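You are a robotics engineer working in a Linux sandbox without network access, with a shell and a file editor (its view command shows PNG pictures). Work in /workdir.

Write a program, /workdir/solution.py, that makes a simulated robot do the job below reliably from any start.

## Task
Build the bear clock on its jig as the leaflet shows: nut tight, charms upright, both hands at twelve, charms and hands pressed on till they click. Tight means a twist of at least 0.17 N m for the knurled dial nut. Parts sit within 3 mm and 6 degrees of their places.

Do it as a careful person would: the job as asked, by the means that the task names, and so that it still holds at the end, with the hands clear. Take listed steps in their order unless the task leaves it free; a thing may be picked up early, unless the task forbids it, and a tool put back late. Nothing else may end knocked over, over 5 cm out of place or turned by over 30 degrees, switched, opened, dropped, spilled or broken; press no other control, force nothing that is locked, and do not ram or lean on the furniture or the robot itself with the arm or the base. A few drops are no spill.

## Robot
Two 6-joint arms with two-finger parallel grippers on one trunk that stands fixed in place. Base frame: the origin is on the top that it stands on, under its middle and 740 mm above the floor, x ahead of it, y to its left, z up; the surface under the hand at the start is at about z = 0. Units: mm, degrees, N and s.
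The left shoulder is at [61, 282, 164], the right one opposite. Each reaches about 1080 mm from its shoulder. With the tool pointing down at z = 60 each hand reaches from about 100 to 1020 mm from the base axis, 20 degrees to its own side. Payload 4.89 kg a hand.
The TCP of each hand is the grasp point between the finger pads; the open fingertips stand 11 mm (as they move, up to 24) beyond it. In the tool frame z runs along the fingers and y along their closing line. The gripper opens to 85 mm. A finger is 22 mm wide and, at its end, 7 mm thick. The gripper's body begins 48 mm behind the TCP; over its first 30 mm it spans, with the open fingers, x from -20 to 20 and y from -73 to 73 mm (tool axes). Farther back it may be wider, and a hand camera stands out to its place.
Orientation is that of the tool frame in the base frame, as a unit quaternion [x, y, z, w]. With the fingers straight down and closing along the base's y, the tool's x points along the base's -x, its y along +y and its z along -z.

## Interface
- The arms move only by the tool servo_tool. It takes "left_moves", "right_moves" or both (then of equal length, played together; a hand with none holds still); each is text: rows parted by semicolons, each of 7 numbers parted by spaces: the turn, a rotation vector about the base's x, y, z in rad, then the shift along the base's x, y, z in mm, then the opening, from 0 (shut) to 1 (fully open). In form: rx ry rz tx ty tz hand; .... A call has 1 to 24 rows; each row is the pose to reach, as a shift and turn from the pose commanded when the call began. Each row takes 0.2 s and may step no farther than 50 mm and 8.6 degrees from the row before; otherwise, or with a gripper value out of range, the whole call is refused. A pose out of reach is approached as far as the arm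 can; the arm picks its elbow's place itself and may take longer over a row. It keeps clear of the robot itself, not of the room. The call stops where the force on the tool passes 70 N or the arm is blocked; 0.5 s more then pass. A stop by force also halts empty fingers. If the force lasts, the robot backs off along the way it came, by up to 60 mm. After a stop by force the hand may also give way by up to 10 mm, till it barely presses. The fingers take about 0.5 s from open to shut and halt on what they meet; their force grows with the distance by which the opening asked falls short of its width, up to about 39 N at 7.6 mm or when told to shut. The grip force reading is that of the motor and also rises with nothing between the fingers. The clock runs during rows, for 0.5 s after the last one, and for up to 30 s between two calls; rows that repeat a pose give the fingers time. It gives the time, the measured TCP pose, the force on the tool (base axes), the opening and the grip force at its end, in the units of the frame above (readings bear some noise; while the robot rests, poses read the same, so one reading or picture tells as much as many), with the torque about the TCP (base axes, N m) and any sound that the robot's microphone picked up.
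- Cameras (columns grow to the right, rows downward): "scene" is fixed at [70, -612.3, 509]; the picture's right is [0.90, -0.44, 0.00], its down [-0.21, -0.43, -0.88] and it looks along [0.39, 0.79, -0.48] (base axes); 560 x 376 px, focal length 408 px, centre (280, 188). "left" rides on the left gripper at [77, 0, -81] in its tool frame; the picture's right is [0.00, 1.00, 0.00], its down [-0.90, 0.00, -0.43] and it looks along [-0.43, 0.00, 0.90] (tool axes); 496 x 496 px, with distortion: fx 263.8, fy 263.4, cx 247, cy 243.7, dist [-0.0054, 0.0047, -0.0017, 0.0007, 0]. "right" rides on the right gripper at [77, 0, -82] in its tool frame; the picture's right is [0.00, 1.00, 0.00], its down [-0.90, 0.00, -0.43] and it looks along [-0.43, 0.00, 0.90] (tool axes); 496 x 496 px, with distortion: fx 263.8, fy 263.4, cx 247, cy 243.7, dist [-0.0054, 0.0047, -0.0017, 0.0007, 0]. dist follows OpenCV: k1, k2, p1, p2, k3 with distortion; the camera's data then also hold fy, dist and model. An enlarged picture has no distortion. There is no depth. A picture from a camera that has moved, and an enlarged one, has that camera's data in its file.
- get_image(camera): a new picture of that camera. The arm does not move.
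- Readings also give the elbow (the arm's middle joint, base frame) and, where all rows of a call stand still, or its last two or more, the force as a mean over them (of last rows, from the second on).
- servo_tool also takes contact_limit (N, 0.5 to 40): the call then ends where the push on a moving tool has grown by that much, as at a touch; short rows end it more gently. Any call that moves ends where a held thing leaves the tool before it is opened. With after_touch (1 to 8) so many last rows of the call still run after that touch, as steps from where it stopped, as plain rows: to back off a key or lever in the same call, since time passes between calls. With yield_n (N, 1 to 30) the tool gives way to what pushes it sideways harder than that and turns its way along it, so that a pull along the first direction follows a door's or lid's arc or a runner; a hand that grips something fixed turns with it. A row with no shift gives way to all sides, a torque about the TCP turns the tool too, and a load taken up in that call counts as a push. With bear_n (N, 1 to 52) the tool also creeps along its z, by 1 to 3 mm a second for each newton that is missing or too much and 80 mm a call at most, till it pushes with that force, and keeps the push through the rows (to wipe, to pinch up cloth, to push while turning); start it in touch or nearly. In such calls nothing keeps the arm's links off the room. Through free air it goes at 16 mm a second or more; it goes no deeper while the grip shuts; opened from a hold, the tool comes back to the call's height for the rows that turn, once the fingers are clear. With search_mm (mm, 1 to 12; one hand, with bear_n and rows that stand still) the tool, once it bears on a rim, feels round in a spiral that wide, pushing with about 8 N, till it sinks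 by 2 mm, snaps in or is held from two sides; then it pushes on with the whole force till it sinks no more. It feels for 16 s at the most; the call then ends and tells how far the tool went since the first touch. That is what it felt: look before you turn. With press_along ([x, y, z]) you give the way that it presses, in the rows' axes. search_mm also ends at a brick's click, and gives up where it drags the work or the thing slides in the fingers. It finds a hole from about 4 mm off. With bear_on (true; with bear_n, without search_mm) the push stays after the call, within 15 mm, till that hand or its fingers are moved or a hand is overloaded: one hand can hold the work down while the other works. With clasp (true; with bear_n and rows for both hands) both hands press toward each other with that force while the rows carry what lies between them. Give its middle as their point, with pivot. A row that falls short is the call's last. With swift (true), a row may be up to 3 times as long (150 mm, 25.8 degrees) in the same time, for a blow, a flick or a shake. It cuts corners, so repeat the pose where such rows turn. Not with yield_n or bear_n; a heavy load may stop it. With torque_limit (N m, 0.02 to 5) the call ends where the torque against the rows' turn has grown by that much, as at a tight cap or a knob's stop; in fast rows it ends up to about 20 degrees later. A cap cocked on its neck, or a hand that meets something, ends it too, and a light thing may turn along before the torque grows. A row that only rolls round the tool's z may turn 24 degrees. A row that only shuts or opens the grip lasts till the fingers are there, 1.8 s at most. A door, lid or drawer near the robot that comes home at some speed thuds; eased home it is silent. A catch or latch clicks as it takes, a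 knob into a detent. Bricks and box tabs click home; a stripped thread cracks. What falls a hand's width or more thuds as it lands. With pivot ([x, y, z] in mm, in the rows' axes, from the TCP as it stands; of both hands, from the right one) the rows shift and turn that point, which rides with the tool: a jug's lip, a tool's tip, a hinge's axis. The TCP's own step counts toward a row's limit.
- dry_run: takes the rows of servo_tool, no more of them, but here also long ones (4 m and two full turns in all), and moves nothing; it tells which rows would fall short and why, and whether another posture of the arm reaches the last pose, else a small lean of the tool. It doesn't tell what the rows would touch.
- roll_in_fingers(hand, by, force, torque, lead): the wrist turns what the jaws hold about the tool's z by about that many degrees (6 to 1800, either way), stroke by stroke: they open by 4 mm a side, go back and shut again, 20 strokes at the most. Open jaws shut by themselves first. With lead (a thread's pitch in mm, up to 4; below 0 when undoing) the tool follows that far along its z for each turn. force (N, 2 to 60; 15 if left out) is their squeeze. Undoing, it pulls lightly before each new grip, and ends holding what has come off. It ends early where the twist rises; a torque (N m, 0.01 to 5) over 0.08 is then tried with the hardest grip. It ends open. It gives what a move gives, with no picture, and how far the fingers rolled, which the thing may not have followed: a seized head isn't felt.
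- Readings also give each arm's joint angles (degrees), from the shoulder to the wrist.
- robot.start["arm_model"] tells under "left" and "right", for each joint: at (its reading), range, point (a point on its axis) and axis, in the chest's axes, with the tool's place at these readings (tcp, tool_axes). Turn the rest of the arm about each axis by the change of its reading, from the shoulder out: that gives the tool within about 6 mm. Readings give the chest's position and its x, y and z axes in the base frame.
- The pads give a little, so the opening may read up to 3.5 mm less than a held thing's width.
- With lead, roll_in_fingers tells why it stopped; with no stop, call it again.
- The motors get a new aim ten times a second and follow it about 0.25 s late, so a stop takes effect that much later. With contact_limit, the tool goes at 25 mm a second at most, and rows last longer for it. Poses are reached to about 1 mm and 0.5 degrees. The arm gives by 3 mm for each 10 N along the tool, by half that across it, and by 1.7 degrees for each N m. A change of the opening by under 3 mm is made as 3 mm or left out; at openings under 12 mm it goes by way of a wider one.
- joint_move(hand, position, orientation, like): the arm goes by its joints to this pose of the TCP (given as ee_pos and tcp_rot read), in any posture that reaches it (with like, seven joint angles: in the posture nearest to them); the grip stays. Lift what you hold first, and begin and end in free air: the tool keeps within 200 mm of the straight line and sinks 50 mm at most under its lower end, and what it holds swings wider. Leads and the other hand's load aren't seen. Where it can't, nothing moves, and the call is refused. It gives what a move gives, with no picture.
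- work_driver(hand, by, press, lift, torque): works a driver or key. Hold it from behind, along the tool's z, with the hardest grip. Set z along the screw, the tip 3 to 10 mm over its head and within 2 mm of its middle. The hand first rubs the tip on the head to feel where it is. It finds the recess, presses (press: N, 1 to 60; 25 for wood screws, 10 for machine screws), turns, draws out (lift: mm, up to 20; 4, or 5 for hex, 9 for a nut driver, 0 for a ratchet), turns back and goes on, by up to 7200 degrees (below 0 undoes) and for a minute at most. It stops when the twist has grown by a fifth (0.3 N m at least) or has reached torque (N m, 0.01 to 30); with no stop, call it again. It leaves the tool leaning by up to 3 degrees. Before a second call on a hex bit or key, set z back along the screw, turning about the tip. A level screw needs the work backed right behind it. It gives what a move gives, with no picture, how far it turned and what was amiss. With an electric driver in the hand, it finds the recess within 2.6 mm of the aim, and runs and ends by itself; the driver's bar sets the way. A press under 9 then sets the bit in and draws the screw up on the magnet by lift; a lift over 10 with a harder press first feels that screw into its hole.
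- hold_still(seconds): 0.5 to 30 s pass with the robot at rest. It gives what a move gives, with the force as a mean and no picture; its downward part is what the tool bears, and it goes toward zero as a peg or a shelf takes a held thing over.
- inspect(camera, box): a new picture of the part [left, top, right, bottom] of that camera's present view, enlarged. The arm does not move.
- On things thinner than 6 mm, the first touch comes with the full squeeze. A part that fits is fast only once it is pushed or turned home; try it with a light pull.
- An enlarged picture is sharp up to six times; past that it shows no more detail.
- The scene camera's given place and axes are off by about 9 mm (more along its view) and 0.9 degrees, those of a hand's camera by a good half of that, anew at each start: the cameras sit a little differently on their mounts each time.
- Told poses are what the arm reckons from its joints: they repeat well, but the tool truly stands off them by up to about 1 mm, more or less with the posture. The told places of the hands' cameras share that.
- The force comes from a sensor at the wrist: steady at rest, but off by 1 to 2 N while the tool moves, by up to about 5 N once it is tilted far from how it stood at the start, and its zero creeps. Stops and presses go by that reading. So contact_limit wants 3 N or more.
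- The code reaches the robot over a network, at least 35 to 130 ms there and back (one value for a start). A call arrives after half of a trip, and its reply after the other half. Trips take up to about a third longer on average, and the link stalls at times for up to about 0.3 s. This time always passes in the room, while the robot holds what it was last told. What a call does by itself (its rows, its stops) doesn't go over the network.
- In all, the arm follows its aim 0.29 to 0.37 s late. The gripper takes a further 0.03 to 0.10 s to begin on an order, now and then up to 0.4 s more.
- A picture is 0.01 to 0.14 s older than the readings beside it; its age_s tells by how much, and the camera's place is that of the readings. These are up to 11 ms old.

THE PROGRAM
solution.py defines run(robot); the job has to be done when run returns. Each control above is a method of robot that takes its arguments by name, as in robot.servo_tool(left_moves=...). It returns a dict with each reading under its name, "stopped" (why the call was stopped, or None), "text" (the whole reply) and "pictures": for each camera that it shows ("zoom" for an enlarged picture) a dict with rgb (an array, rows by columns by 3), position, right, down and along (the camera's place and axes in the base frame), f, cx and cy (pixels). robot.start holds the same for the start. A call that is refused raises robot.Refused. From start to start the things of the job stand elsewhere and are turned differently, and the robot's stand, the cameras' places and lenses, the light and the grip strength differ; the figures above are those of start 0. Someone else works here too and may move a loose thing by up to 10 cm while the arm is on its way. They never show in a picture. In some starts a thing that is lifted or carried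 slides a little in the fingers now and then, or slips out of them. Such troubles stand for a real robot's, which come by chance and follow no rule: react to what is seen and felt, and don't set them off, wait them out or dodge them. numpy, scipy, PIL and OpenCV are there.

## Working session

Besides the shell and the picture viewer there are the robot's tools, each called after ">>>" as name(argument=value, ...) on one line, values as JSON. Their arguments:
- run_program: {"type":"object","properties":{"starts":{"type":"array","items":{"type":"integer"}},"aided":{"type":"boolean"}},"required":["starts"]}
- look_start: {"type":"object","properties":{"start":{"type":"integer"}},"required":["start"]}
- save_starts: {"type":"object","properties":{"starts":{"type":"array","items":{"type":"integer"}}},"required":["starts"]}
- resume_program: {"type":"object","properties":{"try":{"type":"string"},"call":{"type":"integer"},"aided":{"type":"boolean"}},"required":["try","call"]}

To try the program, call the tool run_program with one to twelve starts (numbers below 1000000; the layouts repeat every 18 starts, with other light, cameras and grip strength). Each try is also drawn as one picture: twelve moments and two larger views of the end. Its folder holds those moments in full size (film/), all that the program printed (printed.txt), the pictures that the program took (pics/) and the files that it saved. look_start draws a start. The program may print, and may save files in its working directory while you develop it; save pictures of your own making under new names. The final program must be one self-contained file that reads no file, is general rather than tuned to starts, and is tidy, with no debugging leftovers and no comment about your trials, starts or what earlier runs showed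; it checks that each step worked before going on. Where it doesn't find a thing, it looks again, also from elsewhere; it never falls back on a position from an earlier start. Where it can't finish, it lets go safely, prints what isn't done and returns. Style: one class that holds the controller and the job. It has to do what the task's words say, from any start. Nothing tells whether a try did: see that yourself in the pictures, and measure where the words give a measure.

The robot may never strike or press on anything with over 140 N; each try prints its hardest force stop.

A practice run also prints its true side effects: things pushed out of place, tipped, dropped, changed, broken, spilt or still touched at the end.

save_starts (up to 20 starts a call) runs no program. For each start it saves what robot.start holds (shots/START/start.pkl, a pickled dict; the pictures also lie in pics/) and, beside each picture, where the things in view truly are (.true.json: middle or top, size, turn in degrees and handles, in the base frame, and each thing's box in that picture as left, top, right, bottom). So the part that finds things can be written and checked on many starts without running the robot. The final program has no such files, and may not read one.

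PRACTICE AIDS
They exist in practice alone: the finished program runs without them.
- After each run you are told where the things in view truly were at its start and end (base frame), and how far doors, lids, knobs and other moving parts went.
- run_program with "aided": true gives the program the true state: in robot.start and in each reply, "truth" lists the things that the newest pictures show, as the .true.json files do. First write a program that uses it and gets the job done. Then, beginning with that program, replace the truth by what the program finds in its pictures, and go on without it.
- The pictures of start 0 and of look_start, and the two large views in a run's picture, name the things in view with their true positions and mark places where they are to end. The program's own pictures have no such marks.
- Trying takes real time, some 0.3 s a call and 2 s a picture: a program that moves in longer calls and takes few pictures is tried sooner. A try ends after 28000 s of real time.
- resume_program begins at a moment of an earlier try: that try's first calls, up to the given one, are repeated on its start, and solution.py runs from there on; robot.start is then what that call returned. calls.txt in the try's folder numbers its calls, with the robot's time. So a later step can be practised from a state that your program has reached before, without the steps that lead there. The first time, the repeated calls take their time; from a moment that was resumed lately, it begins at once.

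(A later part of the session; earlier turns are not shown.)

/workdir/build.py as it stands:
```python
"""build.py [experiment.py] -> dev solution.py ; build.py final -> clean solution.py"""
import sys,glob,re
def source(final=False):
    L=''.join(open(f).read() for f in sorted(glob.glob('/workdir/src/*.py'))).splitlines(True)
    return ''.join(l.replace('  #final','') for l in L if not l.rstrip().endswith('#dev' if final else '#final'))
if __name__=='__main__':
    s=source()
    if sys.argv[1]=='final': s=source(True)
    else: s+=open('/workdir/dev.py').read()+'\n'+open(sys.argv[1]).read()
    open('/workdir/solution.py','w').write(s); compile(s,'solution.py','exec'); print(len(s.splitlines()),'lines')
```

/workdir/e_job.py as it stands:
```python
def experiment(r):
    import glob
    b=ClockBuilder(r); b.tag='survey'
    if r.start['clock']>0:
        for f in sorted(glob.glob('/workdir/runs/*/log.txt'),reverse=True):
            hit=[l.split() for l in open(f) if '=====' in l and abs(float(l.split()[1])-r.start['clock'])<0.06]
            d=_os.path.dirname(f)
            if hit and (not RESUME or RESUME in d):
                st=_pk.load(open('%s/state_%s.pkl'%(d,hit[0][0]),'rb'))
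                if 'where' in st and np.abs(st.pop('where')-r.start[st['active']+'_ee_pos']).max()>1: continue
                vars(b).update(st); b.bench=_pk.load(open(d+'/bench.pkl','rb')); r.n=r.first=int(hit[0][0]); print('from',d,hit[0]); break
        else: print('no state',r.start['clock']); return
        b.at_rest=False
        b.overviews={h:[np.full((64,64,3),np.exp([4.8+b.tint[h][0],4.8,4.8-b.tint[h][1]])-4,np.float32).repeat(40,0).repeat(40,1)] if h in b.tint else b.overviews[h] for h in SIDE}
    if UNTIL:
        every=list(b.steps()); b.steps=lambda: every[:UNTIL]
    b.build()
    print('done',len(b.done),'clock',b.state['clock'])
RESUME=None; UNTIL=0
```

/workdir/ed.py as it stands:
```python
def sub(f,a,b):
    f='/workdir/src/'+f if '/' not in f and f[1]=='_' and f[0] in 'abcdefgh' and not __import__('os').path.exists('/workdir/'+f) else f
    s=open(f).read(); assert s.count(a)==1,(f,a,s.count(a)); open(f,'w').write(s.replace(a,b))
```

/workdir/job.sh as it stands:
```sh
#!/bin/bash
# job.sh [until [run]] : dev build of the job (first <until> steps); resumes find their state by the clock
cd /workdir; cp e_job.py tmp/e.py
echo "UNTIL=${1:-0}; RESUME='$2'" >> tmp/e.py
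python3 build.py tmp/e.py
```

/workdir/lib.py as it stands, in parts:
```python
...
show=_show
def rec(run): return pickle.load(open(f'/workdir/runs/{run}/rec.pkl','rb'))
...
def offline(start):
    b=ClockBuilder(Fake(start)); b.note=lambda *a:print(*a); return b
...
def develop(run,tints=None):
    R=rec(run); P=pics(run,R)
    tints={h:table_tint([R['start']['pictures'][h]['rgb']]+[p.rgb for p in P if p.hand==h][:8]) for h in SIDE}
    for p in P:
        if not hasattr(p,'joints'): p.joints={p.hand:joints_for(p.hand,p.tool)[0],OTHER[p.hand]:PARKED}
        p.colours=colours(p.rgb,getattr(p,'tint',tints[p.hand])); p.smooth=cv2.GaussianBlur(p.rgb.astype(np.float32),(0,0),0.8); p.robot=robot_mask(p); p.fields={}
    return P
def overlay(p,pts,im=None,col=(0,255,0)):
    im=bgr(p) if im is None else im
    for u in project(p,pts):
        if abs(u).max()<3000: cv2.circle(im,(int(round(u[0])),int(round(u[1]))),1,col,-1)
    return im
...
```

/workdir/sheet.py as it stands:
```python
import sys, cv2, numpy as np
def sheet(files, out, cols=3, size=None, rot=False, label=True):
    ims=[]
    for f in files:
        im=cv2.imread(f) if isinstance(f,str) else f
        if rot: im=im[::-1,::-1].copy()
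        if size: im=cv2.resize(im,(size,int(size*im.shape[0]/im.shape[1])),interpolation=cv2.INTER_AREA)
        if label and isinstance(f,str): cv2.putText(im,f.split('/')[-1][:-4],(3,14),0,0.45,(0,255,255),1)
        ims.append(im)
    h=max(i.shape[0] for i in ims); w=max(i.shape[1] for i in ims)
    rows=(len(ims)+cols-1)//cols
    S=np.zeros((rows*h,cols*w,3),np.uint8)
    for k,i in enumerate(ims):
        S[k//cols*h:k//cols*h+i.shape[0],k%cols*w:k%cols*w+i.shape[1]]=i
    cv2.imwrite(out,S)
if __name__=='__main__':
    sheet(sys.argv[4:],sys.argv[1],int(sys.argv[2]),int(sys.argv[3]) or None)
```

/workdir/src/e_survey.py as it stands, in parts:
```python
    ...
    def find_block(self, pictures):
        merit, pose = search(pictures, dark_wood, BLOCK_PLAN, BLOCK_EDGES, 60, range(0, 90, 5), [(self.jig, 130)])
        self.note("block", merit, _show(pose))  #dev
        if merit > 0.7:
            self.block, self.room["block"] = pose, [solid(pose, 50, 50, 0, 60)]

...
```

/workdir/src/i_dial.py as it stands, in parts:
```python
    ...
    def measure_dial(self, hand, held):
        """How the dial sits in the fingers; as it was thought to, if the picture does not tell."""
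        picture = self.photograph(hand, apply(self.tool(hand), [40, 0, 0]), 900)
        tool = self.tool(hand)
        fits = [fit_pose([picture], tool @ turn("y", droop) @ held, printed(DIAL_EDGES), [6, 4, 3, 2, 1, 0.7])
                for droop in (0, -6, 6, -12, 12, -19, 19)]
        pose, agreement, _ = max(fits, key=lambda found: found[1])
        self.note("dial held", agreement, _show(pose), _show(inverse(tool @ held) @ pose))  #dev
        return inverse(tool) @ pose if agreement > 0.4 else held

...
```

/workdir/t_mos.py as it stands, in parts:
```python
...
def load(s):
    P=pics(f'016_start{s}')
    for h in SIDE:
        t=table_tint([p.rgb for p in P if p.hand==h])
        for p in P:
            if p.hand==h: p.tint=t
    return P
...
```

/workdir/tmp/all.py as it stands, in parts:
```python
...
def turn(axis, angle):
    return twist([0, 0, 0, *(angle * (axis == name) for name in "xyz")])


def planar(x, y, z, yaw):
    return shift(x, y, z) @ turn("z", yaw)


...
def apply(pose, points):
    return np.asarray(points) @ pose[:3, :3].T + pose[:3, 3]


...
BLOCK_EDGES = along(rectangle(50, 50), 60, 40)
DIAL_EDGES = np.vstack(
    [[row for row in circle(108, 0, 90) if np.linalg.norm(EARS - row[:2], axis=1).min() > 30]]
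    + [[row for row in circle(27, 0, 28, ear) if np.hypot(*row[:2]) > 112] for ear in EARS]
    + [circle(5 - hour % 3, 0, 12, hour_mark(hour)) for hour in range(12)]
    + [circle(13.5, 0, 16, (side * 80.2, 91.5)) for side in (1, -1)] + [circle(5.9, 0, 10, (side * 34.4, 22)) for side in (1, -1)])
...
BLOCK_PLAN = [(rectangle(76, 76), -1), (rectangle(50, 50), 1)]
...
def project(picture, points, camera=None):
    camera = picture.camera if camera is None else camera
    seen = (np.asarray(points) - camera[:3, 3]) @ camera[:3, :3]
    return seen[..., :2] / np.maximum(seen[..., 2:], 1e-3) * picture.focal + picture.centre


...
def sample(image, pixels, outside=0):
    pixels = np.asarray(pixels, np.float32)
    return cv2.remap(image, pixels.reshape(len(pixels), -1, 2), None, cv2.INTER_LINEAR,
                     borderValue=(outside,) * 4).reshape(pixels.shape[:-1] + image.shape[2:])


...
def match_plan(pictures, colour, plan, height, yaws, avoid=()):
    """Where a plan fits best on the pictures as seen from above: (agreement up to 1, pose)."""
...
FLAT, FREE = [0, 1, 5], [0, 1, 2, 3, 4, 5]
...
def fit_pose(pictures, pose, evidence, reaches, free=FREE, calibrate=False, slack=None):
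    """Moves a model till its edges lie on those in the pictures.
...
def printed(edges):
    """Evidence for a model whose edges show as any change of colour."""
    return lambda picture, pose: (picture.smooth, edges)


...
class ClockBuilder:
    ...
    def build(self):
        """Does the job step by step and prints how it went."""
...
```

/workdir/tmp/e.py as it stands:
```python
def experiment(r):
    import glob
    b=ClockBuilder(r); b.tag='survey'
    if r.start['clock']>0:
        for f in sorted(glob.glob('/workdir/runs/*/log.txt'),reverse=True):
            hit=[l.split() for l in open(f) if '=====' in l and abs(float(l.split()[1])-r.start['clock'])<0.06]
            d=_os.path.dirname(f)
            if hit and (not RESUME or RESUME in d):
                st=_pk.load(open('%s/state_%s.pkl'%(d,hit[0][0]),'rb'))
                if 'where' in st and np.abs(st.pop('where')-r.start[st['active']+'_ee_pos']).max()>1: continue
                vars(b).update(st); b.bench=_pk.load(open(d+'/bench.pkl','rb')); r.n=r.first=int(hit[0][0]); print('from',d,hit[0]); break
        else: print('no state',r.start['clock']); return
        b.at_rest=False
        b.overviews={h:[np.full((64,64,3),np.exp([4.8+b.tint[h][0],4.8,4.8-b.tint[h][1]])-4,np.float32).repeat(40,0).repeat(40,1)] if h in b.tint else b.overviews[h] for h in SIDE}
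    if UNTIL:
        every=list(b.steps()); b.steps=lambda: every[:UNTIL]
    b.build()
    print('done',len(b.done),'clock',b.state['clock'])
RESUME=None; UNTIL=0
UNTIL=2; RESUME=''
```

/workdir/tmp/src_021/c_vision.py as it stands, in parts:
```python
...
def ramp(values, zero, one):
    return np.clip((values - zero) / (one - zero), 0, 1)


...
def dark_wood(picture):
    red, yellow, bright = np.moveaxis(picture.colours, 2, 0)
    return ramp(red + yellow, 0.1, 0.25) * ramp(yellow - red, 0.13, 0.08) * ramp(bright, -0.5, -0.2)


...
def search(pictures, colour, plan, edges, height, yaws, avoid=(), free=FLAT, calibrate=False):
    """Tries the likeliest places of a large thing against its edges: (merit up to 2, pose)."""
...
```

```bash
cd /workdir && export OMP_NUM_THREADS=1 && cat > t_block.py <<'E'
from lib import *
ims=[]
for run,at in (('023_start21',(224.5,430.7,-2)),('023_start8',(189.4,546.4,15.7)),('023_start3',(224.5,430.7,-2)),('018_start21',(224.5,430.7,-2)),('018_start26',(189.4,546.4,15.7))):
    P=[p for p in develop(run) if p.focal<450 and p.call<40]
    T=planar(at[0],at[1],0,at[2])
    sc,pose=match_plan(P,dark_wood,BLOCK_PLAN,60,range(0,90,5))
    f=fit_pose(P,T,printed(BLOCK_EDGES),[14,9,6,4,3,2],FLAT)
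    print(run,len(P),round(sc,2),show(pose),'| from truth',round(f[1],2),show(f[0]))
    for p in P:
        u=project(p,apply(T,[[0,0,60],[-25,-25,60],[-40,-30,60]]))
        if (abs(u-248)<230).all():
            print('   ',sample(p.colours,u).round(2).tolist(),sample(p.robot,u))
            if len(ims)<4 and run in('023_start21','023_start8'): ims.append(overlay(p,apply(T,BLOCK_EDGES[:,:3])))
sheet(ims,'tmp/a.png',4,330)
E
python3 t_block.py
```

```text
023_start21 7 0.3 (236.0 428.0 0.0 yaw 15.0 tilt 0.0) | from truth 0.5 (224.4 429.8 0.0 yaw -2.0 tilt 0.0)
    [[0.07000000029802322, 0.05000000074505806, 0.029999999329447746], [0.27000001072883606, 0.28999999165534973, -0.7900000214576721], [0.2800000011920929, 0.2199999988079071, -0.7400000095367432]] [0 0 0]
023_start8 7 0.39 (184.0 536.0 0.0 yaw 5.0 tilt 0.0) | from truth 0.41 (189.3 545.7 0.0 yaw 16.2 tilt 0.0)
    [[0.10999999940395355, 0.18000000715255737, -0.2800000011920929], [0.10000000149011612, 0.18000000715255737, -0.05000000074505806], [0.10999999940395355, 0.14000000059604645, -0.07999999821186066]] [0 0 0]
    [[0.09000000357627869, 0.10999999940395355, -0.09000000357627869], [0.07999999821186066, 0.10999999940395355, 0.11999999731779099], [0.07999999821186066, 0.10999999940395355, 0.17000000178813934]] [0 0 0]
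    [[0.11999999731779099, 0.2199999988079071, -0.3199999928474426], [0.15000000596046448, 0.23000000417232513, -0.3100000023841858], [0.12999999523162842, 0.20000000298023224, -0.23999999463558197]] [0 0 0]
023_start3 7 0.83 (224.0 428.0 0.0 yaw 0.0 tilt 0.0) | from truth 0.76 (224.5 430.7 0.0 yaw -2.1 tilt 0.0)
    [[0.10999999940395355, 0.1899999976158142, 0.05000000074505806], [0.11999999731779099, 0.18000000715255737, 0.019999999552965164], [0.10999999940395355, 0.17000000178813934, 0.03999999910593033]] [0 0 0]
018_start21 7 0.3 (236.0 428.0 0.0 yaw 15.0 tilt 0.0) | from truth 0.64 (224.1 429.9 0.0 yaw -2.1 tilt 0.0)
    [[0.07000000029802322, 0.05999999865889549, 0.03999999910593033], [0.23000000417232513, 0.3199999928474426, -0.7699999809265137], [0.23000000417232513, 0.25, -0.699999988079071]] [0 0 0]
018_start26 7 0.31 (36.0 -12.0 0.0 yaw 85.0 tilt 0.0) | from truth 0.36 (190.1 546.3 0.0 yaw 16.0 tilt 0.0)
    [[0.09000000357627869, 0.20999999344348907, -0.3799999952316284], [0.12999999523162842, 0.17000000178813934, -0.1599999964237213], [0.10000000149011612, 0.1899999976158142, 0.0]] [0 0 0]
    [[0.07000000029802322, 0.09000000357627869, -0.009999999776482582], [0.07000000029802322, 0.07999999821186066, 0.23999999463558197], [0.07000000029802322, 0.09000000357627869, 0.3199999928474426]] [0 0 0]
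    [[0.11999999731779099, 0.2199999988079071, -0.3100000023841858], [0.12999999523162842, 0.2199999988079071, -0.33000001311302185], [0.11999999731779099, 0.20999999344348907, -0.3199999928474426]] [0 0 0]
```

```bash
cd /workdir && export OMP_NUM_THREADS=1 && python3 - <<'E'
from ed import sub
sub('src/c_vision.py','return ramp(red + yellow, 0.1, 0.25) * ramp(yellow - red, 0.13, 0.08) * ramp(bright, -0.5, -0.2)','return ramp(red + yellow, 0.06, 0.18) * ramp(yellow - red, 0.14, 0.09) * ramp(bright, -0.7, -0.4)')
sub('src/e_survey.py','''        merit, pose = search(pictures, dark_wood, BLOCK_PLAN, BLOCK_EDGES, 60, range(0, 90, 5), [(self.jig, 130)])
''','''        """Looks for the block that is meant to bear the loose dial, when the dial is not on it."""
        found = [search(pictures, dark_wood, BLOCK_PLAN, BLOCK_EDGES, 60, [yaw], [(self.jig, 130), (self.dial, 60)]) for yaw in range(0, 90, 10)]
        merit, pose = max(found, key=lambda one: one[0])
''')
sub('src/i_dial.py','''printed(DIAL_EDGES), [6, 4, 3, 2, 1, 0.7])
                for droop in (0, -6, 6, -12, 12, -19, 19)]''','''printed(DIAL_EDGES), [6, 4, 3, 2, 1, 0.7])
                for droop, yaw in [*product((0, -6, 6), (0, -4, 4)), *product((-12, 12, -19, 19), [0])]]''')
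sub('src/i_dial.py','tool @ turn("y", droop) @ held','tool @ turn("y", droop) @ turn("z", yaw) @ held')
E
cat > t_block.py <<'E'
from lib import *
for run in ('023_start21','023_start8','023_start3','018_start21','018_start26','019_start39','019_start44','023_start0','021_start5'):
    P=[p for p in develop(run) if p.focal<450 and p.call<40]
    b=offline(rec(run)['start']); b.note=lambda *a:print(run,*a)
    f=sorted(glob.glob(f'runs/{run}/state_*.pkl'),key=lambda f:int(f.split('_')[-1][:-4]))
    if not f: continue
    st=pickle.load(open(f[0],'rb')); b.jig=st['jig']; b.dial=st['dial']; t=time.time()
    b.find_block(P); print('  ',round(time.time()-t,1))
E
python3 t_block.py
```

```text
023_start21 block 1.0117956697940826 (224.4 429.8 0.0 yaw 88.1 tilt 0.0)
   1.5
023_start8 block 0.8897754183182349 (189.3 545.8 0.0 yaw 16.1 tilt 0.0)
   1.6
023_start3 block 1.4139465992733582 (224.6 430.6 0.0 yaw 87.9 tilt 0.0)
   1.3
018_start21 block 1.1027300986978743 (223.9 430.2 0.0 yaw -1.7 tilt 0.0)
   1.8
018_start26 block 0.0 (0.0 0.0 0.0 yaw 0.0 tilt 0.0)
   1.6
019_start39 block 1.4347674796136758 (224.0 430.8 0.0 yaw -2.1 tilt 0.0)
   1.4
019_start44 block 0.81960932021841 (187.7 545.3 0.0 yaw 15.4 tilt 0.0)
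   1.9
023_start0 block 0.0 (0.0 0.0 0.0 yaw 0.0 tilt 0.0)
   1.3
021_start5 block 0.0 (0.0 0.0 0.0 yaw 0.0 tilt 0.0)
   1.3
```

```bash
cd /workdir
cat > st.sh <<'E'
#!/bin/bash
# st.sh RUNPREFIX : condensed story of each run
for d in /workdir/runs/$1*; do echo "## $(basename $d): $(tail -1 $d/log.txt | cut -c1-60)"
awk '/=====/{step=$4" "$5" "$6} /RECOVER|SEARCHED|NO GRIP|TURN HOME|PRESS ON|WIGGLE|MOVE FAILED|DIAL RETRY|no route|set down/{w=$3; if(w=="set")w="relay"; if(step!=last){printf "%s%s[%s]:", (last==""?"":"; "), step,$1; last=step}; printf " %s", w} END{print ""}' $d/log.txt; done
E
chmod +x st.sh; ./job.sh
```

```text
1850 lines
```

>>> run_program(starts=[0,1,3,5,6,7,12,17])

```text
start 0: the program ran to its end; ended at 1293 s after 758 calls; force stops 0; side effects: none; picture: runs/024_start0/film.png
truly, at the start (base frame, mm): clock movement middle [503.0, 72.0, 27.0], turned -174.0 degrees; bear dial middle [260.0, 584.0, 65.0], turned -55.0 degrees; knurled dial nut middle [498.0, -43.0, 5.0], turned 157.0 degrees; pegged bear middle [317.0, 94.0, 10.0], turned 116.0 degrees; pegged bear middle [265.0, 8.0, 16.0], turned -95.0 degrees; pegged bear middle [255.0, -47.0, 16.0], turned -107.0 degrees; pegged bear middle [245.0, -102.0, 16.0], turned -94.0 degrees; pegged heart middle [173.0, -59.0, 9.0], turned -31.0 degrees; pegged heart middle [546.0, 238.0, 9.0], turned 2.0 degrees; pegged heart middle [508.0, 159.0, 9.0], turned 92.0 degrees; pegged heart middle [140.0, 166.0, 9.0], turned -167.0 degrees; pegged star middle [274.0, -219.0, 9.0], turned -91.0 degrees; pegged star middle [436.0, 261.0, 9.0], turned 62.0 degrees; pegged star middle [178.0, 59.0, 9.0], turned 38.0 degrees; pegged star middle [324.0, -203.0, 9.0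], turned -162.0 degrees; hour hand middle [641.0, -63.0, 5.0], turned -159.0 degrees
truly, at the end (base frame, mm): clock movement middle [316.0, 260.0, 73.0], turned -89.0 degrees; bear dial middle [309.0, 260.0, 67.0], turned -89.0 degrees; knurled dial nut middle [305.0, 260.0, 76.0], turned 43.0 degrees; pegged bear middle [393.0, 262.0, 73.0], turned -89.0 degrees; pegged bear middle [221.0, 258.0, 73.0], turned -88.0 degrees; pegged bear middle [305.0, 346.0, 73.0], turned -89.0 degrees; pegged bear middle [309.0, 174.0, 73.0], turned -89.0 degrees; pegged heart middle [346.0, 335.0, 73.0], turned -89.0 degrees; pegged heart middle [263.0, 184.0, 73.0], turned -89.0 degrees; pegged heart middle [229.0, 301.0, 73.0], turned -89.0 degrees; pegged heart middle [380.0, 219.0, 73.0], turned -89.0 degrees; pegged star middle [260.0, 332.0, 73.0], turned 126.0 degrees; pegged star middle [351.0, 188.0, 73.0], turned -16.0 degrees; pegged star middle [234.0, 215.0, 73.0], turned -90.0 degrees; pegged star middle [378.0, 305.0, 73.0], turned 55.0 degrees; hour hand middle [326.0, 260.0, 87.0], turned -89.0 degrees
The clock is built.
done 17 clock 1293.1
cpu 53 s

start 1: the program ran to its end; ended at 1304 s after 807 calls; force stops 0; side effects: none; picture: runs/024_start1/film.png
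truly, at the start (base frame, mm): clock movement middle [576.0, -38.0, 27.0], turned -69.0 degrees; bear dial middle [269.0, 533.0, 65.0], turned -85.0 degrees; knurled dial nut middle [460.0, 188.0, 5.0], turned 64.0 degrees; pegged bear middle [298.0, 128.0, 9.0], turned -156.0 degrees; pegged bear middle [230.0, 13.0, 16.0], turned -85.0 degrees; pegged bear middle [230.0, -43.0, 16.0], turned -97.0 degrees; pegged bear middle [230.0, -99.0, 16.0], turned -84.0 degrees; pegged heart middle [552.0, 273.0, 9.0], turned -31.0 degrees; pegged heart middle [75.0, 112.0, 9.0], turned 131.0 degrees; pegged heart middle [159.0, -27.0, 9.0], turned -61.0 degrees; pegged heart middle [118.0, 27.0, 9.0], turned 173.0 degrees; pegged star middle [292.0, -186.0, 9.0], turned 87.0 degrees; pegged star middle [340.0, -213.0, 9.0], turned 97.0 degrees; pegged star middle [488.0, 270.0, 9.0], turned -9.0 degrees; pegged star middle [427.0, 135.0, 9.0], turned -115.0 degrees; hour hand middle [476.0, 27.0, 5.0], turned 43.0 degrees
truly, at the end (base frame, mm): clock movement middle [317.0, 260.0, 73.0], turned -90.0 degrees; bear dial middle [309.0, 259.0, 67.0], turned -89.0 degrees; knurled dial nut middle [306.0, 260.0, 76.0], turned -42.0 degrees; pegged bear middle [393.0, 260.0, 73.0], turned -89.0 degrees; pegged bear middle [221.0, 258.0, 73.0], turned -90.0 degrees; pegged bear middle [306.0, 345.0, 73.0], turned -89.0 degrees; pegged bear middle [308.0, 173.0, 73.0], turned -88.0 degrees; pegged heart middle [380.0, 217.0, 73.0], turned -93.0 degrees; pegged heart middle [347.0, 334.0, 73.0], turned -91.0 degrees; pegged heart middle [230.0, 302.0, 73.0], turned -89.0 degrees; pegged heart middle [263.0, 184.0, 73.0], turned -86.0 degrees; pegged star middle [263.0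, 335.0, 73.0], turned -18.0 degrees; pegged star middle [380.0, 305.0, 73.0], turned -18.0 degrees; pegged star middle [232.0, 214.0, 73.0], turned -162.0 degrees; pegged star middle [348.0, 184.0, 73.0], turned 127.0 degrees; hour hand middle [327.0, 260.0, 87.0], turned -89.0 degrees
The clock is built.
done 17 clock 1303.6
cpu 51 s

start 3: the program ran to its end; ended at 1185 s after 719 calls; force stops 0; side effects: none; picture: runs/024_start3/film.png
truly, at the start (base frame, mm): clock movement middle [582.0, -278.0, 27.0], turned 148.0 degrees; bear dial middle [496.0, 447.0, 5.0], turned 141.0 degrees; knurled dial nut middle [433.0, -30.0, 5.0], turned -98.0 degrees; pegged bear middle [96.0, 96.0, 9.0], turned -20.0 degrees; pegged bear middle [233.0, -104.0, 16.0], turned -84.0 degrees; pegged bear middle [235.0, -160.0, 16.0], turned -95.0 degrees; pegged bear middle [240.0, -253.0, 10.0], turned -4.0 degrees; pegged heart middle [93.0, -37.0, 9.0], turned -152.0 degrees; pegged heart middle [426.0, 148.0, 8.0], turned 31.0 degrees; pegged heart middle [500.0, 217.0, 9.0], turned -42.0 degrees; pegged heart middle [322.0, -259.0, 9.0], turned -142.0 degrees; pegged star middle [469.0, 50.0, 9.0], turned -84.0 degrees; pegged star middle [555.0, -68.0, 9.0], turned -32.0 degrees; pegged star middle [127.0, -124.0, 9.0], turned 130.0 degrees; pegged star middle [265.0, -6.0, 8.0], turned 36.0 degrees; hour hand middle [490.0, -53.0, 5.0], turned 38.0 degrees
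truly, at the end (base frame, mm): bear dial middle [309.0, 160.0, 67.0], turned -89.0 degrees; knurled dial nut middle [305.0, 160.0, 76.0], turned 152.0 degrees; pegged bear middle [305.0, 246.0, 73.0], turned -89.0 degrees; pegged bear middle [393.0, 161.0, 73.0], turned -89.0 degrees; pegged bear middle [308.0, 74.0, 73.0], turned -90.0 degrees; pegged bear middle [221.0, 158.0, 73.0], turned -90.0 degrees; pegged heart middle [346.0, 235.0, 73.0], turned -89.0 degrees; pegged heart middle [380.0, 118.0, 73.0], turned -91.0 degrees; pegged heart middle [263.0, 84.0, 73.0], turned -88.0 degrees; pegged heart middle [229.0, 201.0, 73.0], turned -88.0 degrees; pegged star middle [231.0, 114.0, 73.0], turned 128.0 degrees; pegged star middle [261.0, 232.0, 73.0], turned -160.0 degrees; pegged star middle [379.0, 206.0, 73.0], turned -16.0 degrees; pegged star middle [349.0, 87.0, 73.0], turned 57.0 degrees; hour hand middle [326.0, 160.0, 87.0], turned -89.0 degrees; minute hand middle [336.0, 159.0, 99.0], turned -91.0 degrees
The clock is built.
done 17 clock 1184.8
cpu 43 s

start 5: the program ran to its end; ended at 1009 s after 555 calls; force stops 0; side effects: none; picture: runs/024_start5/film.png
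truly, at the start (base frame, mm): clock movement middle [476.0, 118.0, 27.0], turned 98.0 degrees; bear dial middle [382.0, 505.0, 65.0], turned -89.0 degrees; knurled dial nut middle [399.0, 107.0, 5.0], turned 174.0 degrees; pegged bear middle [180.0, 7.0, 16.0], turned -97.0 degrees; pegged bear middle [101.0, -66.0, 9.0], turned 74.0 degrees; pegged heart middle [381.0, 250.0, 8.0], turned 22.0 degrees; pegged heart middle [406.0, 190.0, 9.0], turned -177.0 degrees; pegged heart middle [374.0, 60.0, 9.0], turned -3.0 degrees; pegged star middle [227.0, 490.0, 9.0], turned 73.0 degrees; pegged star middle [396.0, 369.0, 9.0], turned 11.0 degrees; pegged star middle [74.0, -121.0, 9.0], turned -153.0 degrees; pegged star middle [59.0, 232.0, 9.0], turned -22.0 degrees; hour hand middle [378.0, -22.0, 5.0], turned -81.0 degrees; minute hand middle [547.0, -61.0, 6.0], turned -142.0 degrees; wooden block middle [384.0, 505.0, 30.0], turned -89.0 degrees; thumb nut middle [385.0, -230.0, 7.0], turned -90.0 degrees
truly, at the end (base frame, mm): clock movement middle [266.0, 310.0, 73.0], turned -89.0 degrees; bear dial middle [258.0, 310.0, 67.0], turned -88.0 degrees; knurled dial nut middle [255.0, 310.0, 76.0], turned 69.0 degrees; pegged bear middle [342.0, 313.0, 73.0], turned -88.0 degrees; pegged bear middle [260.0, 224.0, 73.0], turned -89.0 degrees; pegged bear middle [170.0, 306.0, 73.0], turned -88.0 degrees; pegged bear middle [253.0, 396.0, 73.0], turned -88.0 degrees; pegged heart middle [330.0, 270.0, 73.0], turned -87.0 degrees; pegged heart middle [214.0, 234.0, 73.0], turned -88.0 degrees; pegged heart middle [178.0, 350.0, 73.0], turned -88.0 degrees; pegged star middle [227.0, 490.0, 9.0], turned 73.0 degrees; pegged star middle [302.0, 236.0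, 73.0], turned -160.0 degrees; pegged star middle [74.0, -121.0, 9.0], turned -153.0 degrees; pegged star middle [59.0, 232.0, 9.0], turned -22.0 degrees; hour hand middle [378.0, -22.0, 5.0], turned -81.0 degrees; minute hand middle [547.0, -61.0, 6.0], turned -142.0 degrees
Stopped, as row 1 steps farther than a row can; nothing moved. Not done: star at 5, star at 8, star at 11, hour hand, minute hand.
done 12 clock 1008.8
cpu 37 s

start 6: the program ran to its end; ended at 956 s after 316 calls; force stops 0; side effects: none; picture: runs/024_start6/film.png
truly, at the start (base frame, mm): clock movement middle [449.0, 711.0, 27.0], turned -132.0 degrees; bear dial middle [320.0, 1053.0, 65.0], turned -80.0 degrees; knurled dial nut middle [425.0, 622.0, 5.0], turned -57.0 degrees; pegged bear middle [156.0, 676.0, 9.0], turned 30.0 degrees; pegged bear middle [89.0, 581.0, 9.0], turned -19.0 degrees; pegged bear middle [141.0, 509.0, 10.0], turned -149.0 degrees; pegged bear middle [193.0, 404.0, 9.0], turned -73.0 degrees; pegged heart middle [534.0, 485.0, 9.0], turned -2.0 degrees; pegged heart middle [414.0, 525.0, 9.0], turned 158.0 degrees; pegged heart middle [481.0, 439.0, 9.0], turned 150.0 degrees; pegged heart middle [281.0, 337.0, 9.0], turned -79.0 degrees; pegged star middle [432.0, 834.0, 9.0], turned -108.0 degrees; pegged star middle [429.0, 341.0, 9.0], turned -53.0 degrees; pegged star middle [354.0, 561.0, 9.0], turned -65.0 degrees; pegged star middle [368.0, 656.0, 9.0], turned 94.0 degrees; hour hand middle [507.0, 527.0, 5.0], turned -77.0 degrees
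truly, at the end (base frame, mm): clock movement middle [266.0, 811.0, 73.0], turned -90.0 degrees; bear dial middle [258.0, 810.0, 67.0], turned -90.0 degrees; knurled dial nut middle [254.0, 811.0, 76.0], turned 119.0 degrees; pegged bear middle [156.0, 676.0, 9.0], turned 30.0 degrees; pegged bear middle [89.0, 581.0, 9.0], turned -19.0 degrees; pegged bear middle [141.0, 509.0, 10.0], turned -149.0 degrees; pegged bear middle [193.0, 404.0, 9.0], turned -73.0 degrees; pegged heart middle [534.0, 485.0, 9.0], turned -2.0 degrees; pegged heart middle [414.0, 525.0, 9.0], turned 158.0 degrees; pegged heart middle [481.0, 439.0, 9.0], turned 150.0 degrees; pegged heart middle [281.0, 337.0, 9.0], turned -79.0 degrees; pegged star middle [432.0, 834.0, 9.0], turned -108.0 degrees; pegged star middle [429.0, 341.0, 9.0], turned -53.0 degrees; pegged star middle [354.0, 561.0, 9.0], turned -65.0 degrees; pegged star middle [368.0, 656.0, 9.0], turned 94.0 degrees; hour hand middle [507.0, 527.0, 5.0], turned -77.0 degrees
Stopped, as the nut does not come tight. Not done: nut, bear at 12, bear at 3, bear at 6, bear at 9, heart at 1, heart at 4, heart at 7, heart at 10, star at 2, star at 5, star at 8, star at 11, hour hand, minute hand.
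done 2 clock 955.8
cpu 23 s

start 7: the program ran to its end; ended at 1351 s after 752 calls; force stops 0; side effects: none; picture: runs/024_start7/film.png
truly, at the start (base frame, mm): clock movement middle [270.0, 241.0, 27.0], turned -91.0 degrees; bear dial middle [149.0, 1027.0, 65.0], turned -65.0 degrees; knurled dial nut middle [411.0, 532.0, 5.0], turned 64.0 degrees; pegged bear middle [83.0, 670.0, 9.0], turned -35.0 degrees; pegged bear middle [180.0, 407.0, 16.0], turned -97.0 degrees; pegged bear middle [180.0, 351.0, 16.0], turned -84.0 degrees; pegged heart middle [169.0, 275.0, 9.0], turned 20.0 degrees; pegged heart middle [487.0, 475.0, 9.0], turned -86.0 degrees; pegged star middle [351.0, 545.0, 9.0], turned -159.0 degrees; pegged star middle [433.0, 622.0, 9.0], turned -102.0 degrees; minute hand middle [499.0, 330.0, 6.0], turned 132.0 degrees; leaflet middle [649.0, -160.0, 133.0], turned -90.0 degrees; wooden block middle [150.0, 1028.0, 30.0], turned -65.0 degrees; crank middle [363.0, -341.0, 10.0], turned 0.0 degrees
truly, at the end (base frame, mm): clock movement middle [266.0, 710.0, 73.0], turned -89.0 degrees; bear dial middle [258.0, 710.0, 67.0], turned -87.0 degrees; knurled dial nut middle [255.0, 710.0, 76.0], turned -56.0 degrees; pegged bear middle [342.0, 715.0, 73.0], turned -87.0 degrees; pegged bear middle [180.0, 463.0, 16.0], turned -85.0 degrees; pegged bear middle [261.0, 624.0, 73.0], turned -88.0 degrees; pegged bear middle [171.0, 706.0, 73.0], turned -87.0 degrees; pegged heart middle [169.0, 275.0, 9.0], turned 20.0 degrees; pegged heart middle [487.0, 475.0, 9.0], turned -86.0 degrees; pegged star middle [459.0, 426.0, 8.0], turned -27.0 degrees; pegged star middle [351.0, 545.0, 9.0], turned -159.0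 degrees; pegged star middle [438.0, 679.0, 9.0], turned 80.0 degrees; pegged star middle [433.0, 622.0, 9.0], turned -102.0 degrees; hour hand middle [470.0, 417.0, 5.0], turned -48.0 degrees; minute hand middle [499.0, 330.0, 6.0], turned 132.0 degrees
Stopped, as the bear cannot be brought to its place. Not done: bear at 9, heart at 1, heart at 4, heart at 7, heart at 10, star at 2, star at 5, star at 8, star at 11, hour hand, minute hand.
done 6 clock 1351.1
cpu 70 s

start 12: the program ran to its end; ended at 104 s after 57 calls; force stops 0; side effects: none; picture: runs/024_start12/film.png
truly, at the start (base frame, mm): clock movement middle [488.0, 357.0, 27.0], turned -62.0 degrees; bear dial middle [313.0, 624.0, 65.0], turned -59.0 degrees; knurled dial nut middle [519.0, 176.0, 5.0], turned -1.0 degrees; pegged bear middle [84.0, 201.0, 9.0], turned 77.0 degrees; pegged bear middle [230.0, 113.0, 16.0], turned -85.0 degrees; pegged bear middle [191.0, 10.0, 10.0], turned 103.0 degrees; pegged bear middle [230.0, -77.0, 9.0], turned -86.0 degrees; pegged heart middle [398.0, 92.0, 9.0], turned -59.0 degrees; pegged heart middle [442.0, 274.0, 9.0], turned 52.0 degrees; pegged heart middle [242.0, 227.0, 9.0], turned -68.0 degrees; pegged heart middle [53.0, 92.0, 9.0], turned -176.0 degrees; pegged star middle [116.0, 264.0, 9.0], turned 85.0 degrees; pegged star middle [490.0, 76.0, 9.0], turned -35.0 degrees; pegged star middle [445.0, 160.0, 9.0], turned 175.0 degrees; pegged star middle [165.0, 73.0, 9.0], turned -142.0 degrees; hour hand middle [424.0, 28.0, 5.0], turned -89.0 degrees
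truly, at the end (base frame, mm): clock movement middle [488.0, 357.0, 27.0], turned -62.0 degrees; bear dial middle [313.0, 624.0, 65.0], turned -59.0 degrees; knurled dial nut middle [519.0, 176.0, 5.0], turned -1.0 degrees; pegged bear middle [84.0, 201.0, 9.0], turned 77.0 degrees; pegged bear middle [230.0, 113.0, 16.0], turned -85.0 degrees; pegged bear middle [191.0, 10.0, 10.0], turned 103.0 degrees; pegged bear middle [230.0, -77.0, 9.0], turned -86.0 degrees; pegged heart middle [398.0, 92.0, 9.0], turned -59.0 degrees; pegged heart middle [442.0, 274.0, 9.0], turned 52.0 degrees; pegged heart middle [242.0, 227.0, 9.0], turned -68.0 degrees; pegged heart middle [53.0, 92.0, 9.0], turned -176.0 degrees; pegged star middle [116.0, 264.0, 9.0], turned 85.0 degrees; pegged star middle [490.0, 76.0, 9.0], turned -35.0 degrees; pegged star middle [445.0, 160.0, 9.0], turned 175.0 degrees; pegged star middle [165.0, 73.0, 9.0], turned -142.0 degrees; hour hand middle [424.0, 28.0, 5.0], turned -89.0 degrees
Stopped, as the right arm finds no way out of the work area. Not done: movement, dial, nut, bear at 12, bear at 3, bear at 6, bear at 9, heart at 1, heart at 4, heart at 7, heart at 10, star at 2, star at 5, star at 8, star at 11, hour hand, minute hand.
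done 0 clock 104.2
cpu 14 s

start 17: the program ran to its end; ended at 1495 s after 802 calls; force stops 0; side effects: none; picture: runs/024_start17/film.png
truly, at the start (base frame, mm): clock movement middle [480.0, 359.0, 27.0], turned -103.0 degrees; bear dial middle [306.0, 594.0, 65.0], turned -124.0 degrees; knurled dial nut middle [521.0, 132.0, 5.0], turned -49.0 degrees; pegged bear middle [340.0, 228.0, 9.0], turned 57.0 degrees; pegged bear middle [230.0, 113.0, 16.0], turned -85.0 degrees; pegged bear middle [102.0, 213.0, 9.0], turned -107.0 degrees; pegged bear middle [230.0, 1.0, 16.0], turned -84.0 degrees; pegged heart middle [554.0, -19.0, 9.0], turned -100.0 degrees; pegged heart middle [284.0, 113.0, 16.0], turned -84.0 degrees; pegged heart middle [185.0, 334.0, 10.0], turned 36.0 degrees; pegged heart middle [261.0, 204.0, 10.0], turned 75.0 degrees; pegged star middle [273.0, -84.0, 9.0], turned -63.0 degrees; pegged star middle [431.0, 257.0, 12.0], turned -25.0 degrees; pegged star middle [514.0, 46.0, 9.0], turned -9.0 degrees; pegged star middle [115.0, 138.0, 9.0], turned -145.0 degrees; hour hand middle [436.0, 127.0, 5.0], turned -116.0 degrees
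truly, at the end (base frame, mm): clock movement middle [316.0, 360.0, 73.0], turned -89.0 degrees; bear dial middle [308.0, 361.0, 67.0], turned -88.0 degrees; knurled dial nut middle [305.0, 360.0, 76.0], turned -165.0 degrees; pegged bear middle [392.0, 363.0, 73.0], turned -89.0 degrees; pegged bear middle [304.0, 446.0, 73.0], turned -88.0 degrees; pegged bear middle [309.0, 274.0, 73.0], turned -89.0 degrees; pegged bear middle [220.0, 358.0, 73.0], turned -89.0 degrees; pegged heart middle [228.0, 401.0, 73.0], turned -87.0 degrees; pegged heart middle [380.0, 320.0, 73.0], turned -89.0 degrees; pegged heart middle [185.0, 334.0, 10.0], turned 36.0 degrees; pegged heart middle [264.0, 285.0, 73.0], turned -88.0 degrees; pegged star middle [273.0, -84.0, 9.0], turned -63.0 degrees; pegged star middle [431.0, 257.0, 12.0], turned -25.0 degrees; pegged star middle [514.0, 46.0, 9.0], turned -9.0 degrees; pegged star middle [115.0, 138.0, 9.0], turned -145.0 degrees; hour hand middle [436.0, 127.0, 5.0], turned -116.0 degrees
Stopped, as the heart cannot be brought to its place. Not done: heart at 10, star at 2, star at 5, star at 8, star at 11, hour hand, minute hand.
done 10 clock 1494.8
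cpu 99 s
```

```bash
cd /workdir
./st.sh 024 | cut -c1-700; tail -22 runs/024_start3/log.txt | cut -c1-150
```

```text
## 024_start0:  757 1288.3 seated minute hand 0.77 (-0.1 -0.1 -0.3 yaw 0.3 
movement  [90]: SEARCHED; bear at 9[380]: PRESS; star at 11[616]: SEARCHED
## 024_start1:  805 1295.5 seated minute hand 0.67 (-0.4 -0.1 -0.0 yaw 0.1 
dial  [122]: WIGGLE WIGGLE WIGGLE DIAL; nut  [176]: RECOVER; heart at 1[433]: TURN TURN; heart at 4[470]: relay TURN TURN PRESS; star at 2[626]: SEARCHED; star at 5[662]: SEARCHED; star at 8[700]: SEARCHED; hour hand [771]: SEARCHED
## 024_start12:   55   93.5 no route right [ 90. -22.  57.  35.  90.   0.]
movement  [54]: no no
## 024_start17:  800 1484.8 NO GRIP heart (189.3 334.8 3.1 yaw 33.0 tilt 29.
movement  [93]: SEARCHED; heart at 1[375]: NO RECOVER; heart at 4[427]: NO relay; heart at 10[539]: NO NO NO NO NO NO NO NO NO NO
## 024_start3:  718 1180.3 seated minute hand 0.8 (0.2 0.1 0.5 yaw -2.3 til
nut  [153]: RECOVER; heart at 7[433]: relay; heart at 10[483]: relay; star at 2[535]: relay SEARCHED
## 024_start5: chest axes: [[1.0, 0.0, 0.0], [0.0, 1.0, 0.0], [0.0, 0.0, 1.
bear at 3[254]: relay SEARCHED; star at 5[534]: MOVE MOVE MOVE MOVE MOVE MOVE MOVE MOVE
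## 024_start6:  314  947.0 rolled [254.5 811.   97.9] 720.0 None
movement  [94]: SEARCHED; dial  [141]: WIGGLE WIGGLE; nut  [172]: RECOVER relay
## 024_start7:  744 1335.4 RECOVER bear [179.36 462.47   7.5 ] None
bear at 3[238]: MOVE MOVE MOVE MOVE RECOVER MOVE MOVE MOVE MOVE MOVE MOVE MOVE MOVE MOVE NO MOVE relay; bear at 6[361]: relay; bear at 9[444]: MOVE MOVE RECOVER MOVE MOVE MOVE MOVE MOVE MOVE RECOVER MOVE MOVE MOVE MOVE MOVE MOVE RECOVER MOVE MOVE MOVE MOVE MOVE MOVE RECOVER MOVE MOVE MOVE MOVE MOVE MOVE RECOVER MOVE MOVE MOVE MOVE MOVE MOVE MOVE RECOVER MOVE MOVE MOVE MOVE MOVE MOVE RECOVER MOVE MOVE MOVE MOVE MOVE MOVE RECOVER MOVE MOVE MOVE MOVE MOVE MOVE RECOVER MOVE MOVE MOVE MOVE MOVE MOVE RECOVER
 665 1109.7 ===== hour hand
 671 1118.5 examined hour hand [491.86 -50.04  11.75] 1 0.95 ('(503.5 -68.4 0.9 yaw 37.6 tilt 0.0)', np.float64(0.9))
 671 1118.5 grip left True cost 3.89 dir -66 pitch 0.0 own 3.4
 675 1123.0 standoff 0.89 (504.3 -69.3 0.0 yaw 37.6 tilt 0.0) [ 0.78 -0.87  0.  ]
 677 1126.0 down [ 0.6  -0.44  0.13] False
 678 1127.3 shut 14.8 15.93
 682 1134.1 held 0.85 0.85 [ 2.45  1.65 -0.87] [-0.   -0.   -0.85]
 683 1134.1 base 0.95 (306.6 158.7 71.8 yaw -88.8 tilt 0.1)
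 688 1143.3 pushed 22 [-0.48 -0.22  0.2 ] ['snap'] False
 692 1147.3 base 0.98 (306.4 158.8 71.7 yaw -88.8 tilt 0.1)
 693 1147.3 seated hour hand 0.89 (0.2 -0.0 0.4 yaw 0.1 tilt 0.0)
 693 1147.3 ===== minute hand
 699 1155.7 examined minute hand [ 613.79 -127.24   11.87] 2 0.84 ('(608.0 -149.6 -0.3 yaw -21.7 tilt 0.0)', np.float64(-0.3))
 699 1155.7 grip left True cost 3.68 dir -78 pitch 0.0 own 3.4
 703 1160.9 standoff 0.75 (607.9 -150.4 -0.0 yaw -21.8 tilt 0.0) [-0.11 -0.81 -0.  ]
 705 1163.8 down [ 0.13 -0.18  0.73] False
 706 1165.0 shut 15.6 15.91
 710 1170.7 held 0.74 0.74 [1.41 1.41 0.09] [ 0.    0.   -0.66]
 711 1170.7 base 0.93 (306.2 159.0 72.0 yaw -88.8 tilt 0.1)
 713 1176.4 pushed 22 [-0.32 -0.39 -1.12] ['snap'] False
 717 1180.3 base 0.95 (306.3 159.1 71.8 yaw -88.9 tilt 0.1)
 718 1180.3 seated minute hand 0.8 (0.2 0.1 0.5 yaw -2.3 tilt 0.0)
```

View /workdir/runs/024_start3/film.png

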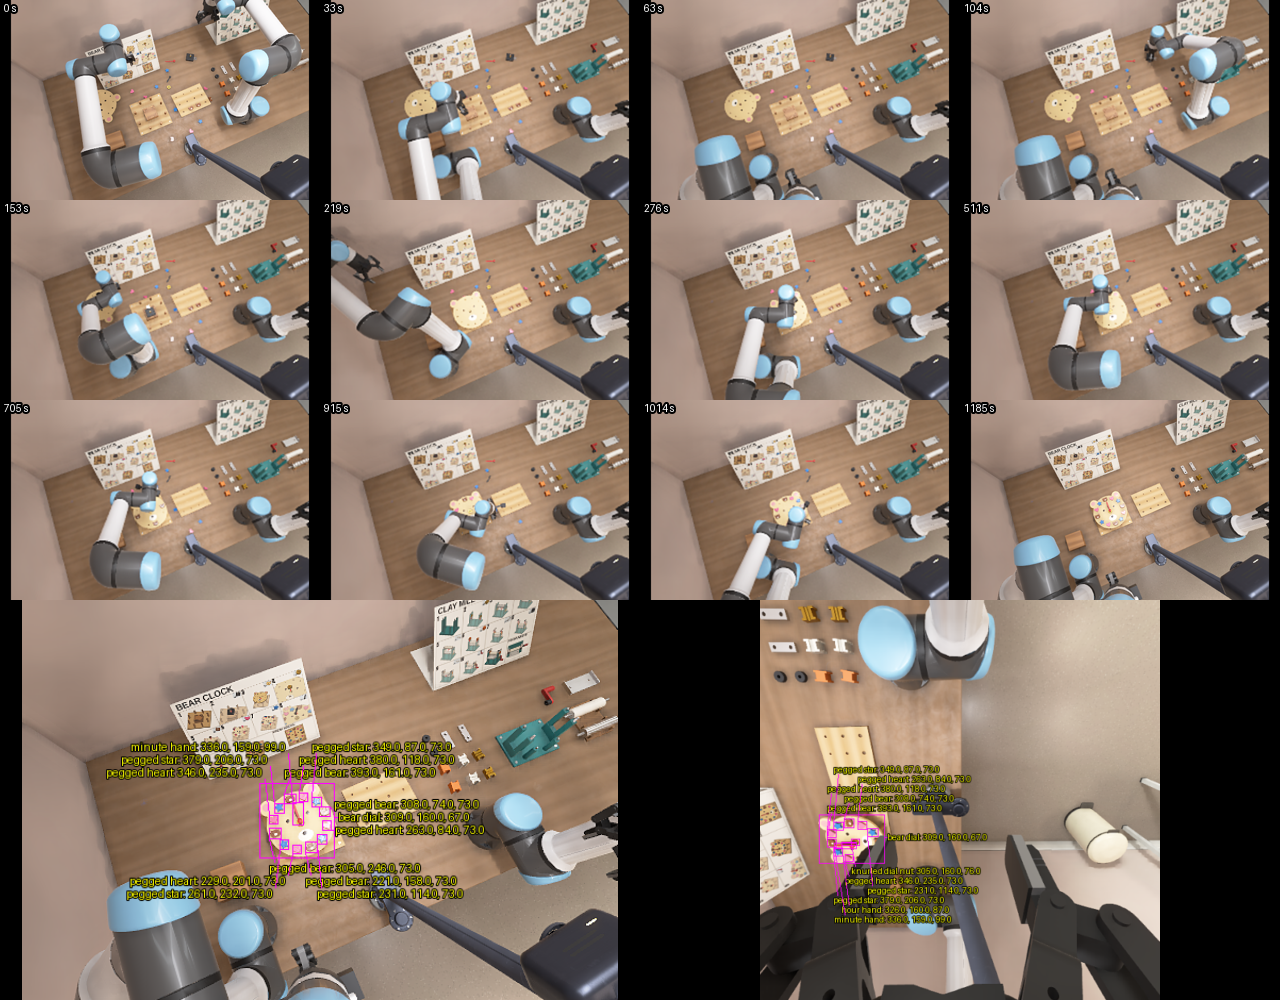

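```bash
cd /workdir && echo S12; tail -4 runs/024_start12/log.txt | cut -c1-150; echo S5; sed -n '/star at 5/,$p' runs/024_start5/log.txt | grep -E "^ *[0-9]+ " | cut -c1-260 | head -14; echo S6; sed -n '/===== nut/,$p' runs/024_start6/log.txt | cut -c1-130 | grep -v -E "base|down|grip"; echo S7;  sed -n '/bear at 3/,$p' runs/024_start7/log.txt | grep -E "^ *[0-9]+ " | cut -c1-230 | head -8
```

```text
S12
  54   90.5 calibrated right 0.68 (304.2 359.3 0.0 yaw -90.1 tilt 0.0) [-2.86  0.1  -2.77]
  54   90.5 ===== movement
  54   90.5 no route right [ 90. -22.  57.  35.  90.   0.]
  55   93.5 no route right [ 90. -22.  57.  35.  90.   0.]
S5
 526  952.7 ===== star at 5
 532  960.8 examined star [229.04 490.91  10.21] 2 0.78 ('(229.0 488.8 0.0 yaw 0.6 tilt 0.0)', np.float64(0.0))
 532  960.8 grip right True cost 8.3 dir -144 pitch 10.0 own 1.75
 534  968.6 MOVE FAILED right fell short 56.42 10.31 nt angles: [70.8, 60.4, 0.0, 34.5, 104.4, 94.8, -136.1]
 534  968.6 grip right True cost 10.86 dir -126 pitch 10.0 own 4.25
 536  970.8 MOVE FAILED right fell short 51.45 26.11 oint angles: [70.8, 60.3, 0.0, 35.1, 105.2, 94.5, -138.0]
 536  970.8 grip right True cost 12.34 dir -120 pitch 10.0 own 5.71
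 538  973.1 MOVE FAILED right fell short 45.6 28.62 joint angles: [70.9, 60.7, 0.0, 35.0, 105.5, 94.3, -141.3]
 538  973.1 grip right True cost 12.48 dir -132 pitch 10.0 own 5.89
 540  975.5 MOVE FAILED right fell short 43.54 15.65 oint angles: [71.1, 61.0, 0.0, 34.7, 105.3, 94.6, -142.1]
 540  975.5 grip right False cost 12.68 dir -36 pitch 10.0 own 0.0
 543  983.6 MOVE FAILED right fell short 103.91 90.1 t_joint angles: [70.8, 60.2, 0.0, 26.5, 92.0, 85.4, 16.8]
 543  983.6 grip right False cost 12.75 dir -144 pitch 10.0 own 0.0
 546  991.2 MOVE FAILED right fell short 54.8 12.18 oint angles: [70.7, 60.9, 0.0, 34.0, 102.9, 95.0, -134.1]
S6
 158  251.5 ===== nut
 164  260.8 examined nut [421.16 620.9   10.8 ] 2 0.74 ('(423.8 623.2 1.3 yaw 0.8 tilt 0.0)', np.float64(1.3))
 168  265.9 standoff 0.65 (424.5 623.3 0.0 yaw 1.4 tilt 0.0) [0.71 0.16 0.  ]
 171  270.2 shut 24.8 24.69
 172  272.0 RECOVER nut [423.82 623.16   0.  ] stopped in row 4 (left hand): the held thing left the tool; the commanded pose is n
 203  315.5 examined nut [416.8  635.12  10.75] 2 0.57 ('(415.1 638.6 12.2 yaw 11.9 tilt 89.5)', np.float64(-0.2))
 206  322.5 examined nut [417.3  632.77  11.2 ] 3 0.59 ('(415.2 638.4 12.5 yaw 11.9 tilt 89.8)', np.float64(0.1))
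 210  329.0 standoff 0.64 (413.5 638.2 12.3 yaw 11.8 tilt 89.8) [-1.74 -0.14  0.  ]
 213  333.6 shut 24.8 24.61
 216  336.2 held 0.79 0.79 [ 0.61  1.83 -1.49] [-0.    0.   -0.49]
 227  357.0 examined nut [453.12 975.31  11.56] 2 0.61 ('(453.5 971.3 0.3 yaw 5.5 tilt 0.0)', np.float64(0.3))
 231  362.7 standoff 0.64 (453.6 972.1 0.0 yaw 4.3 tilt 0.0) [0.1  0.78 0.  ]
 234  367.1 shut 24.8 24.61
 238  373.2 held 0.8 0.8 [ 1.76  1.49 -0.6 ] [-0.   -0.   -1.17]
 245  384.2 pushed 7 [ 0.45  0.13 -4.96] [] e: [-0.11, 0.04, 0.01]
right_joint angles: [90.5, -21.7, 0.0, 56.9, 34.9, 90.3, 0.2]
right_elbow: [54.1, -577.0, 559.1]
left joints allow a turn about the tool's z of: [70.0, -270.0]
chest position: [-0.0, -0.1, 164.0]
chest axes: [[1.0, 0.0, 0.0], [0.0, 1.0, 0.0], [0.0, 0.0, 1.0]]
 250  388.2 seated nut 0.69 (-0.3 -0.0 -4.8 yaw -6.6 tilt 0.0)
 257  446.6 rolled [254.6 811.  101.8] 720.0 None
 260  498.7 rolled [255.4 811.3  99.8] 720.0 None
 267  555.7 rolled [255.4 810.8  98.3] 720.0 None
 274  612.1 rolled [255.1 811.   98.1] 720.0 None
 281  668.1 rolled [255.  810.6  98.7] 720.0 None
 288  723.9 rolled [254.9 811.5  99.2] 720.0 None
 294  779.1 rolled [254.3 810.8  98.3] 720.0 None
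 301  835.2 rolled [253.9 809.8  97. ] 720.0 None
 307  890.7 rolled [254.4 809.7  99. ] 720.0 None
 314  947.0 rolled [254.5 811.   97.9] 720.0 None
S7
 231  504.4 ===== bear at 3
 238  522.9 MOVE FAILED right None 5.19 1.78 1.2, 84.6, 88.9, 89.7]
 241  527.1 examined bear [180.45 460.23  26.2 ] 2 0.78 ('(179.4 462.2 7.6 yaw -85.4 tilt 0.0)', np.float64(0.1))
 241  527.1 grip right False cost 13.66 dir -90 pitch -10.0 own 1.75
 244  538.4 MOVE FAILED right fell short 19.89 35.29 0, 24.7, 91.3, 78.9, -79.8]
 244  538.4 grip right False cost 16.02 dir -132 pitch -10.0 own 4.25
 246  541.1 MOVE FAILED right None 4.87 1.37 0.0, 36.0, 100.0, 80.2, -73.5]
 246  541.1 grip right False cost 16.04 dir -126 pitch -10.0 own 4.25
```

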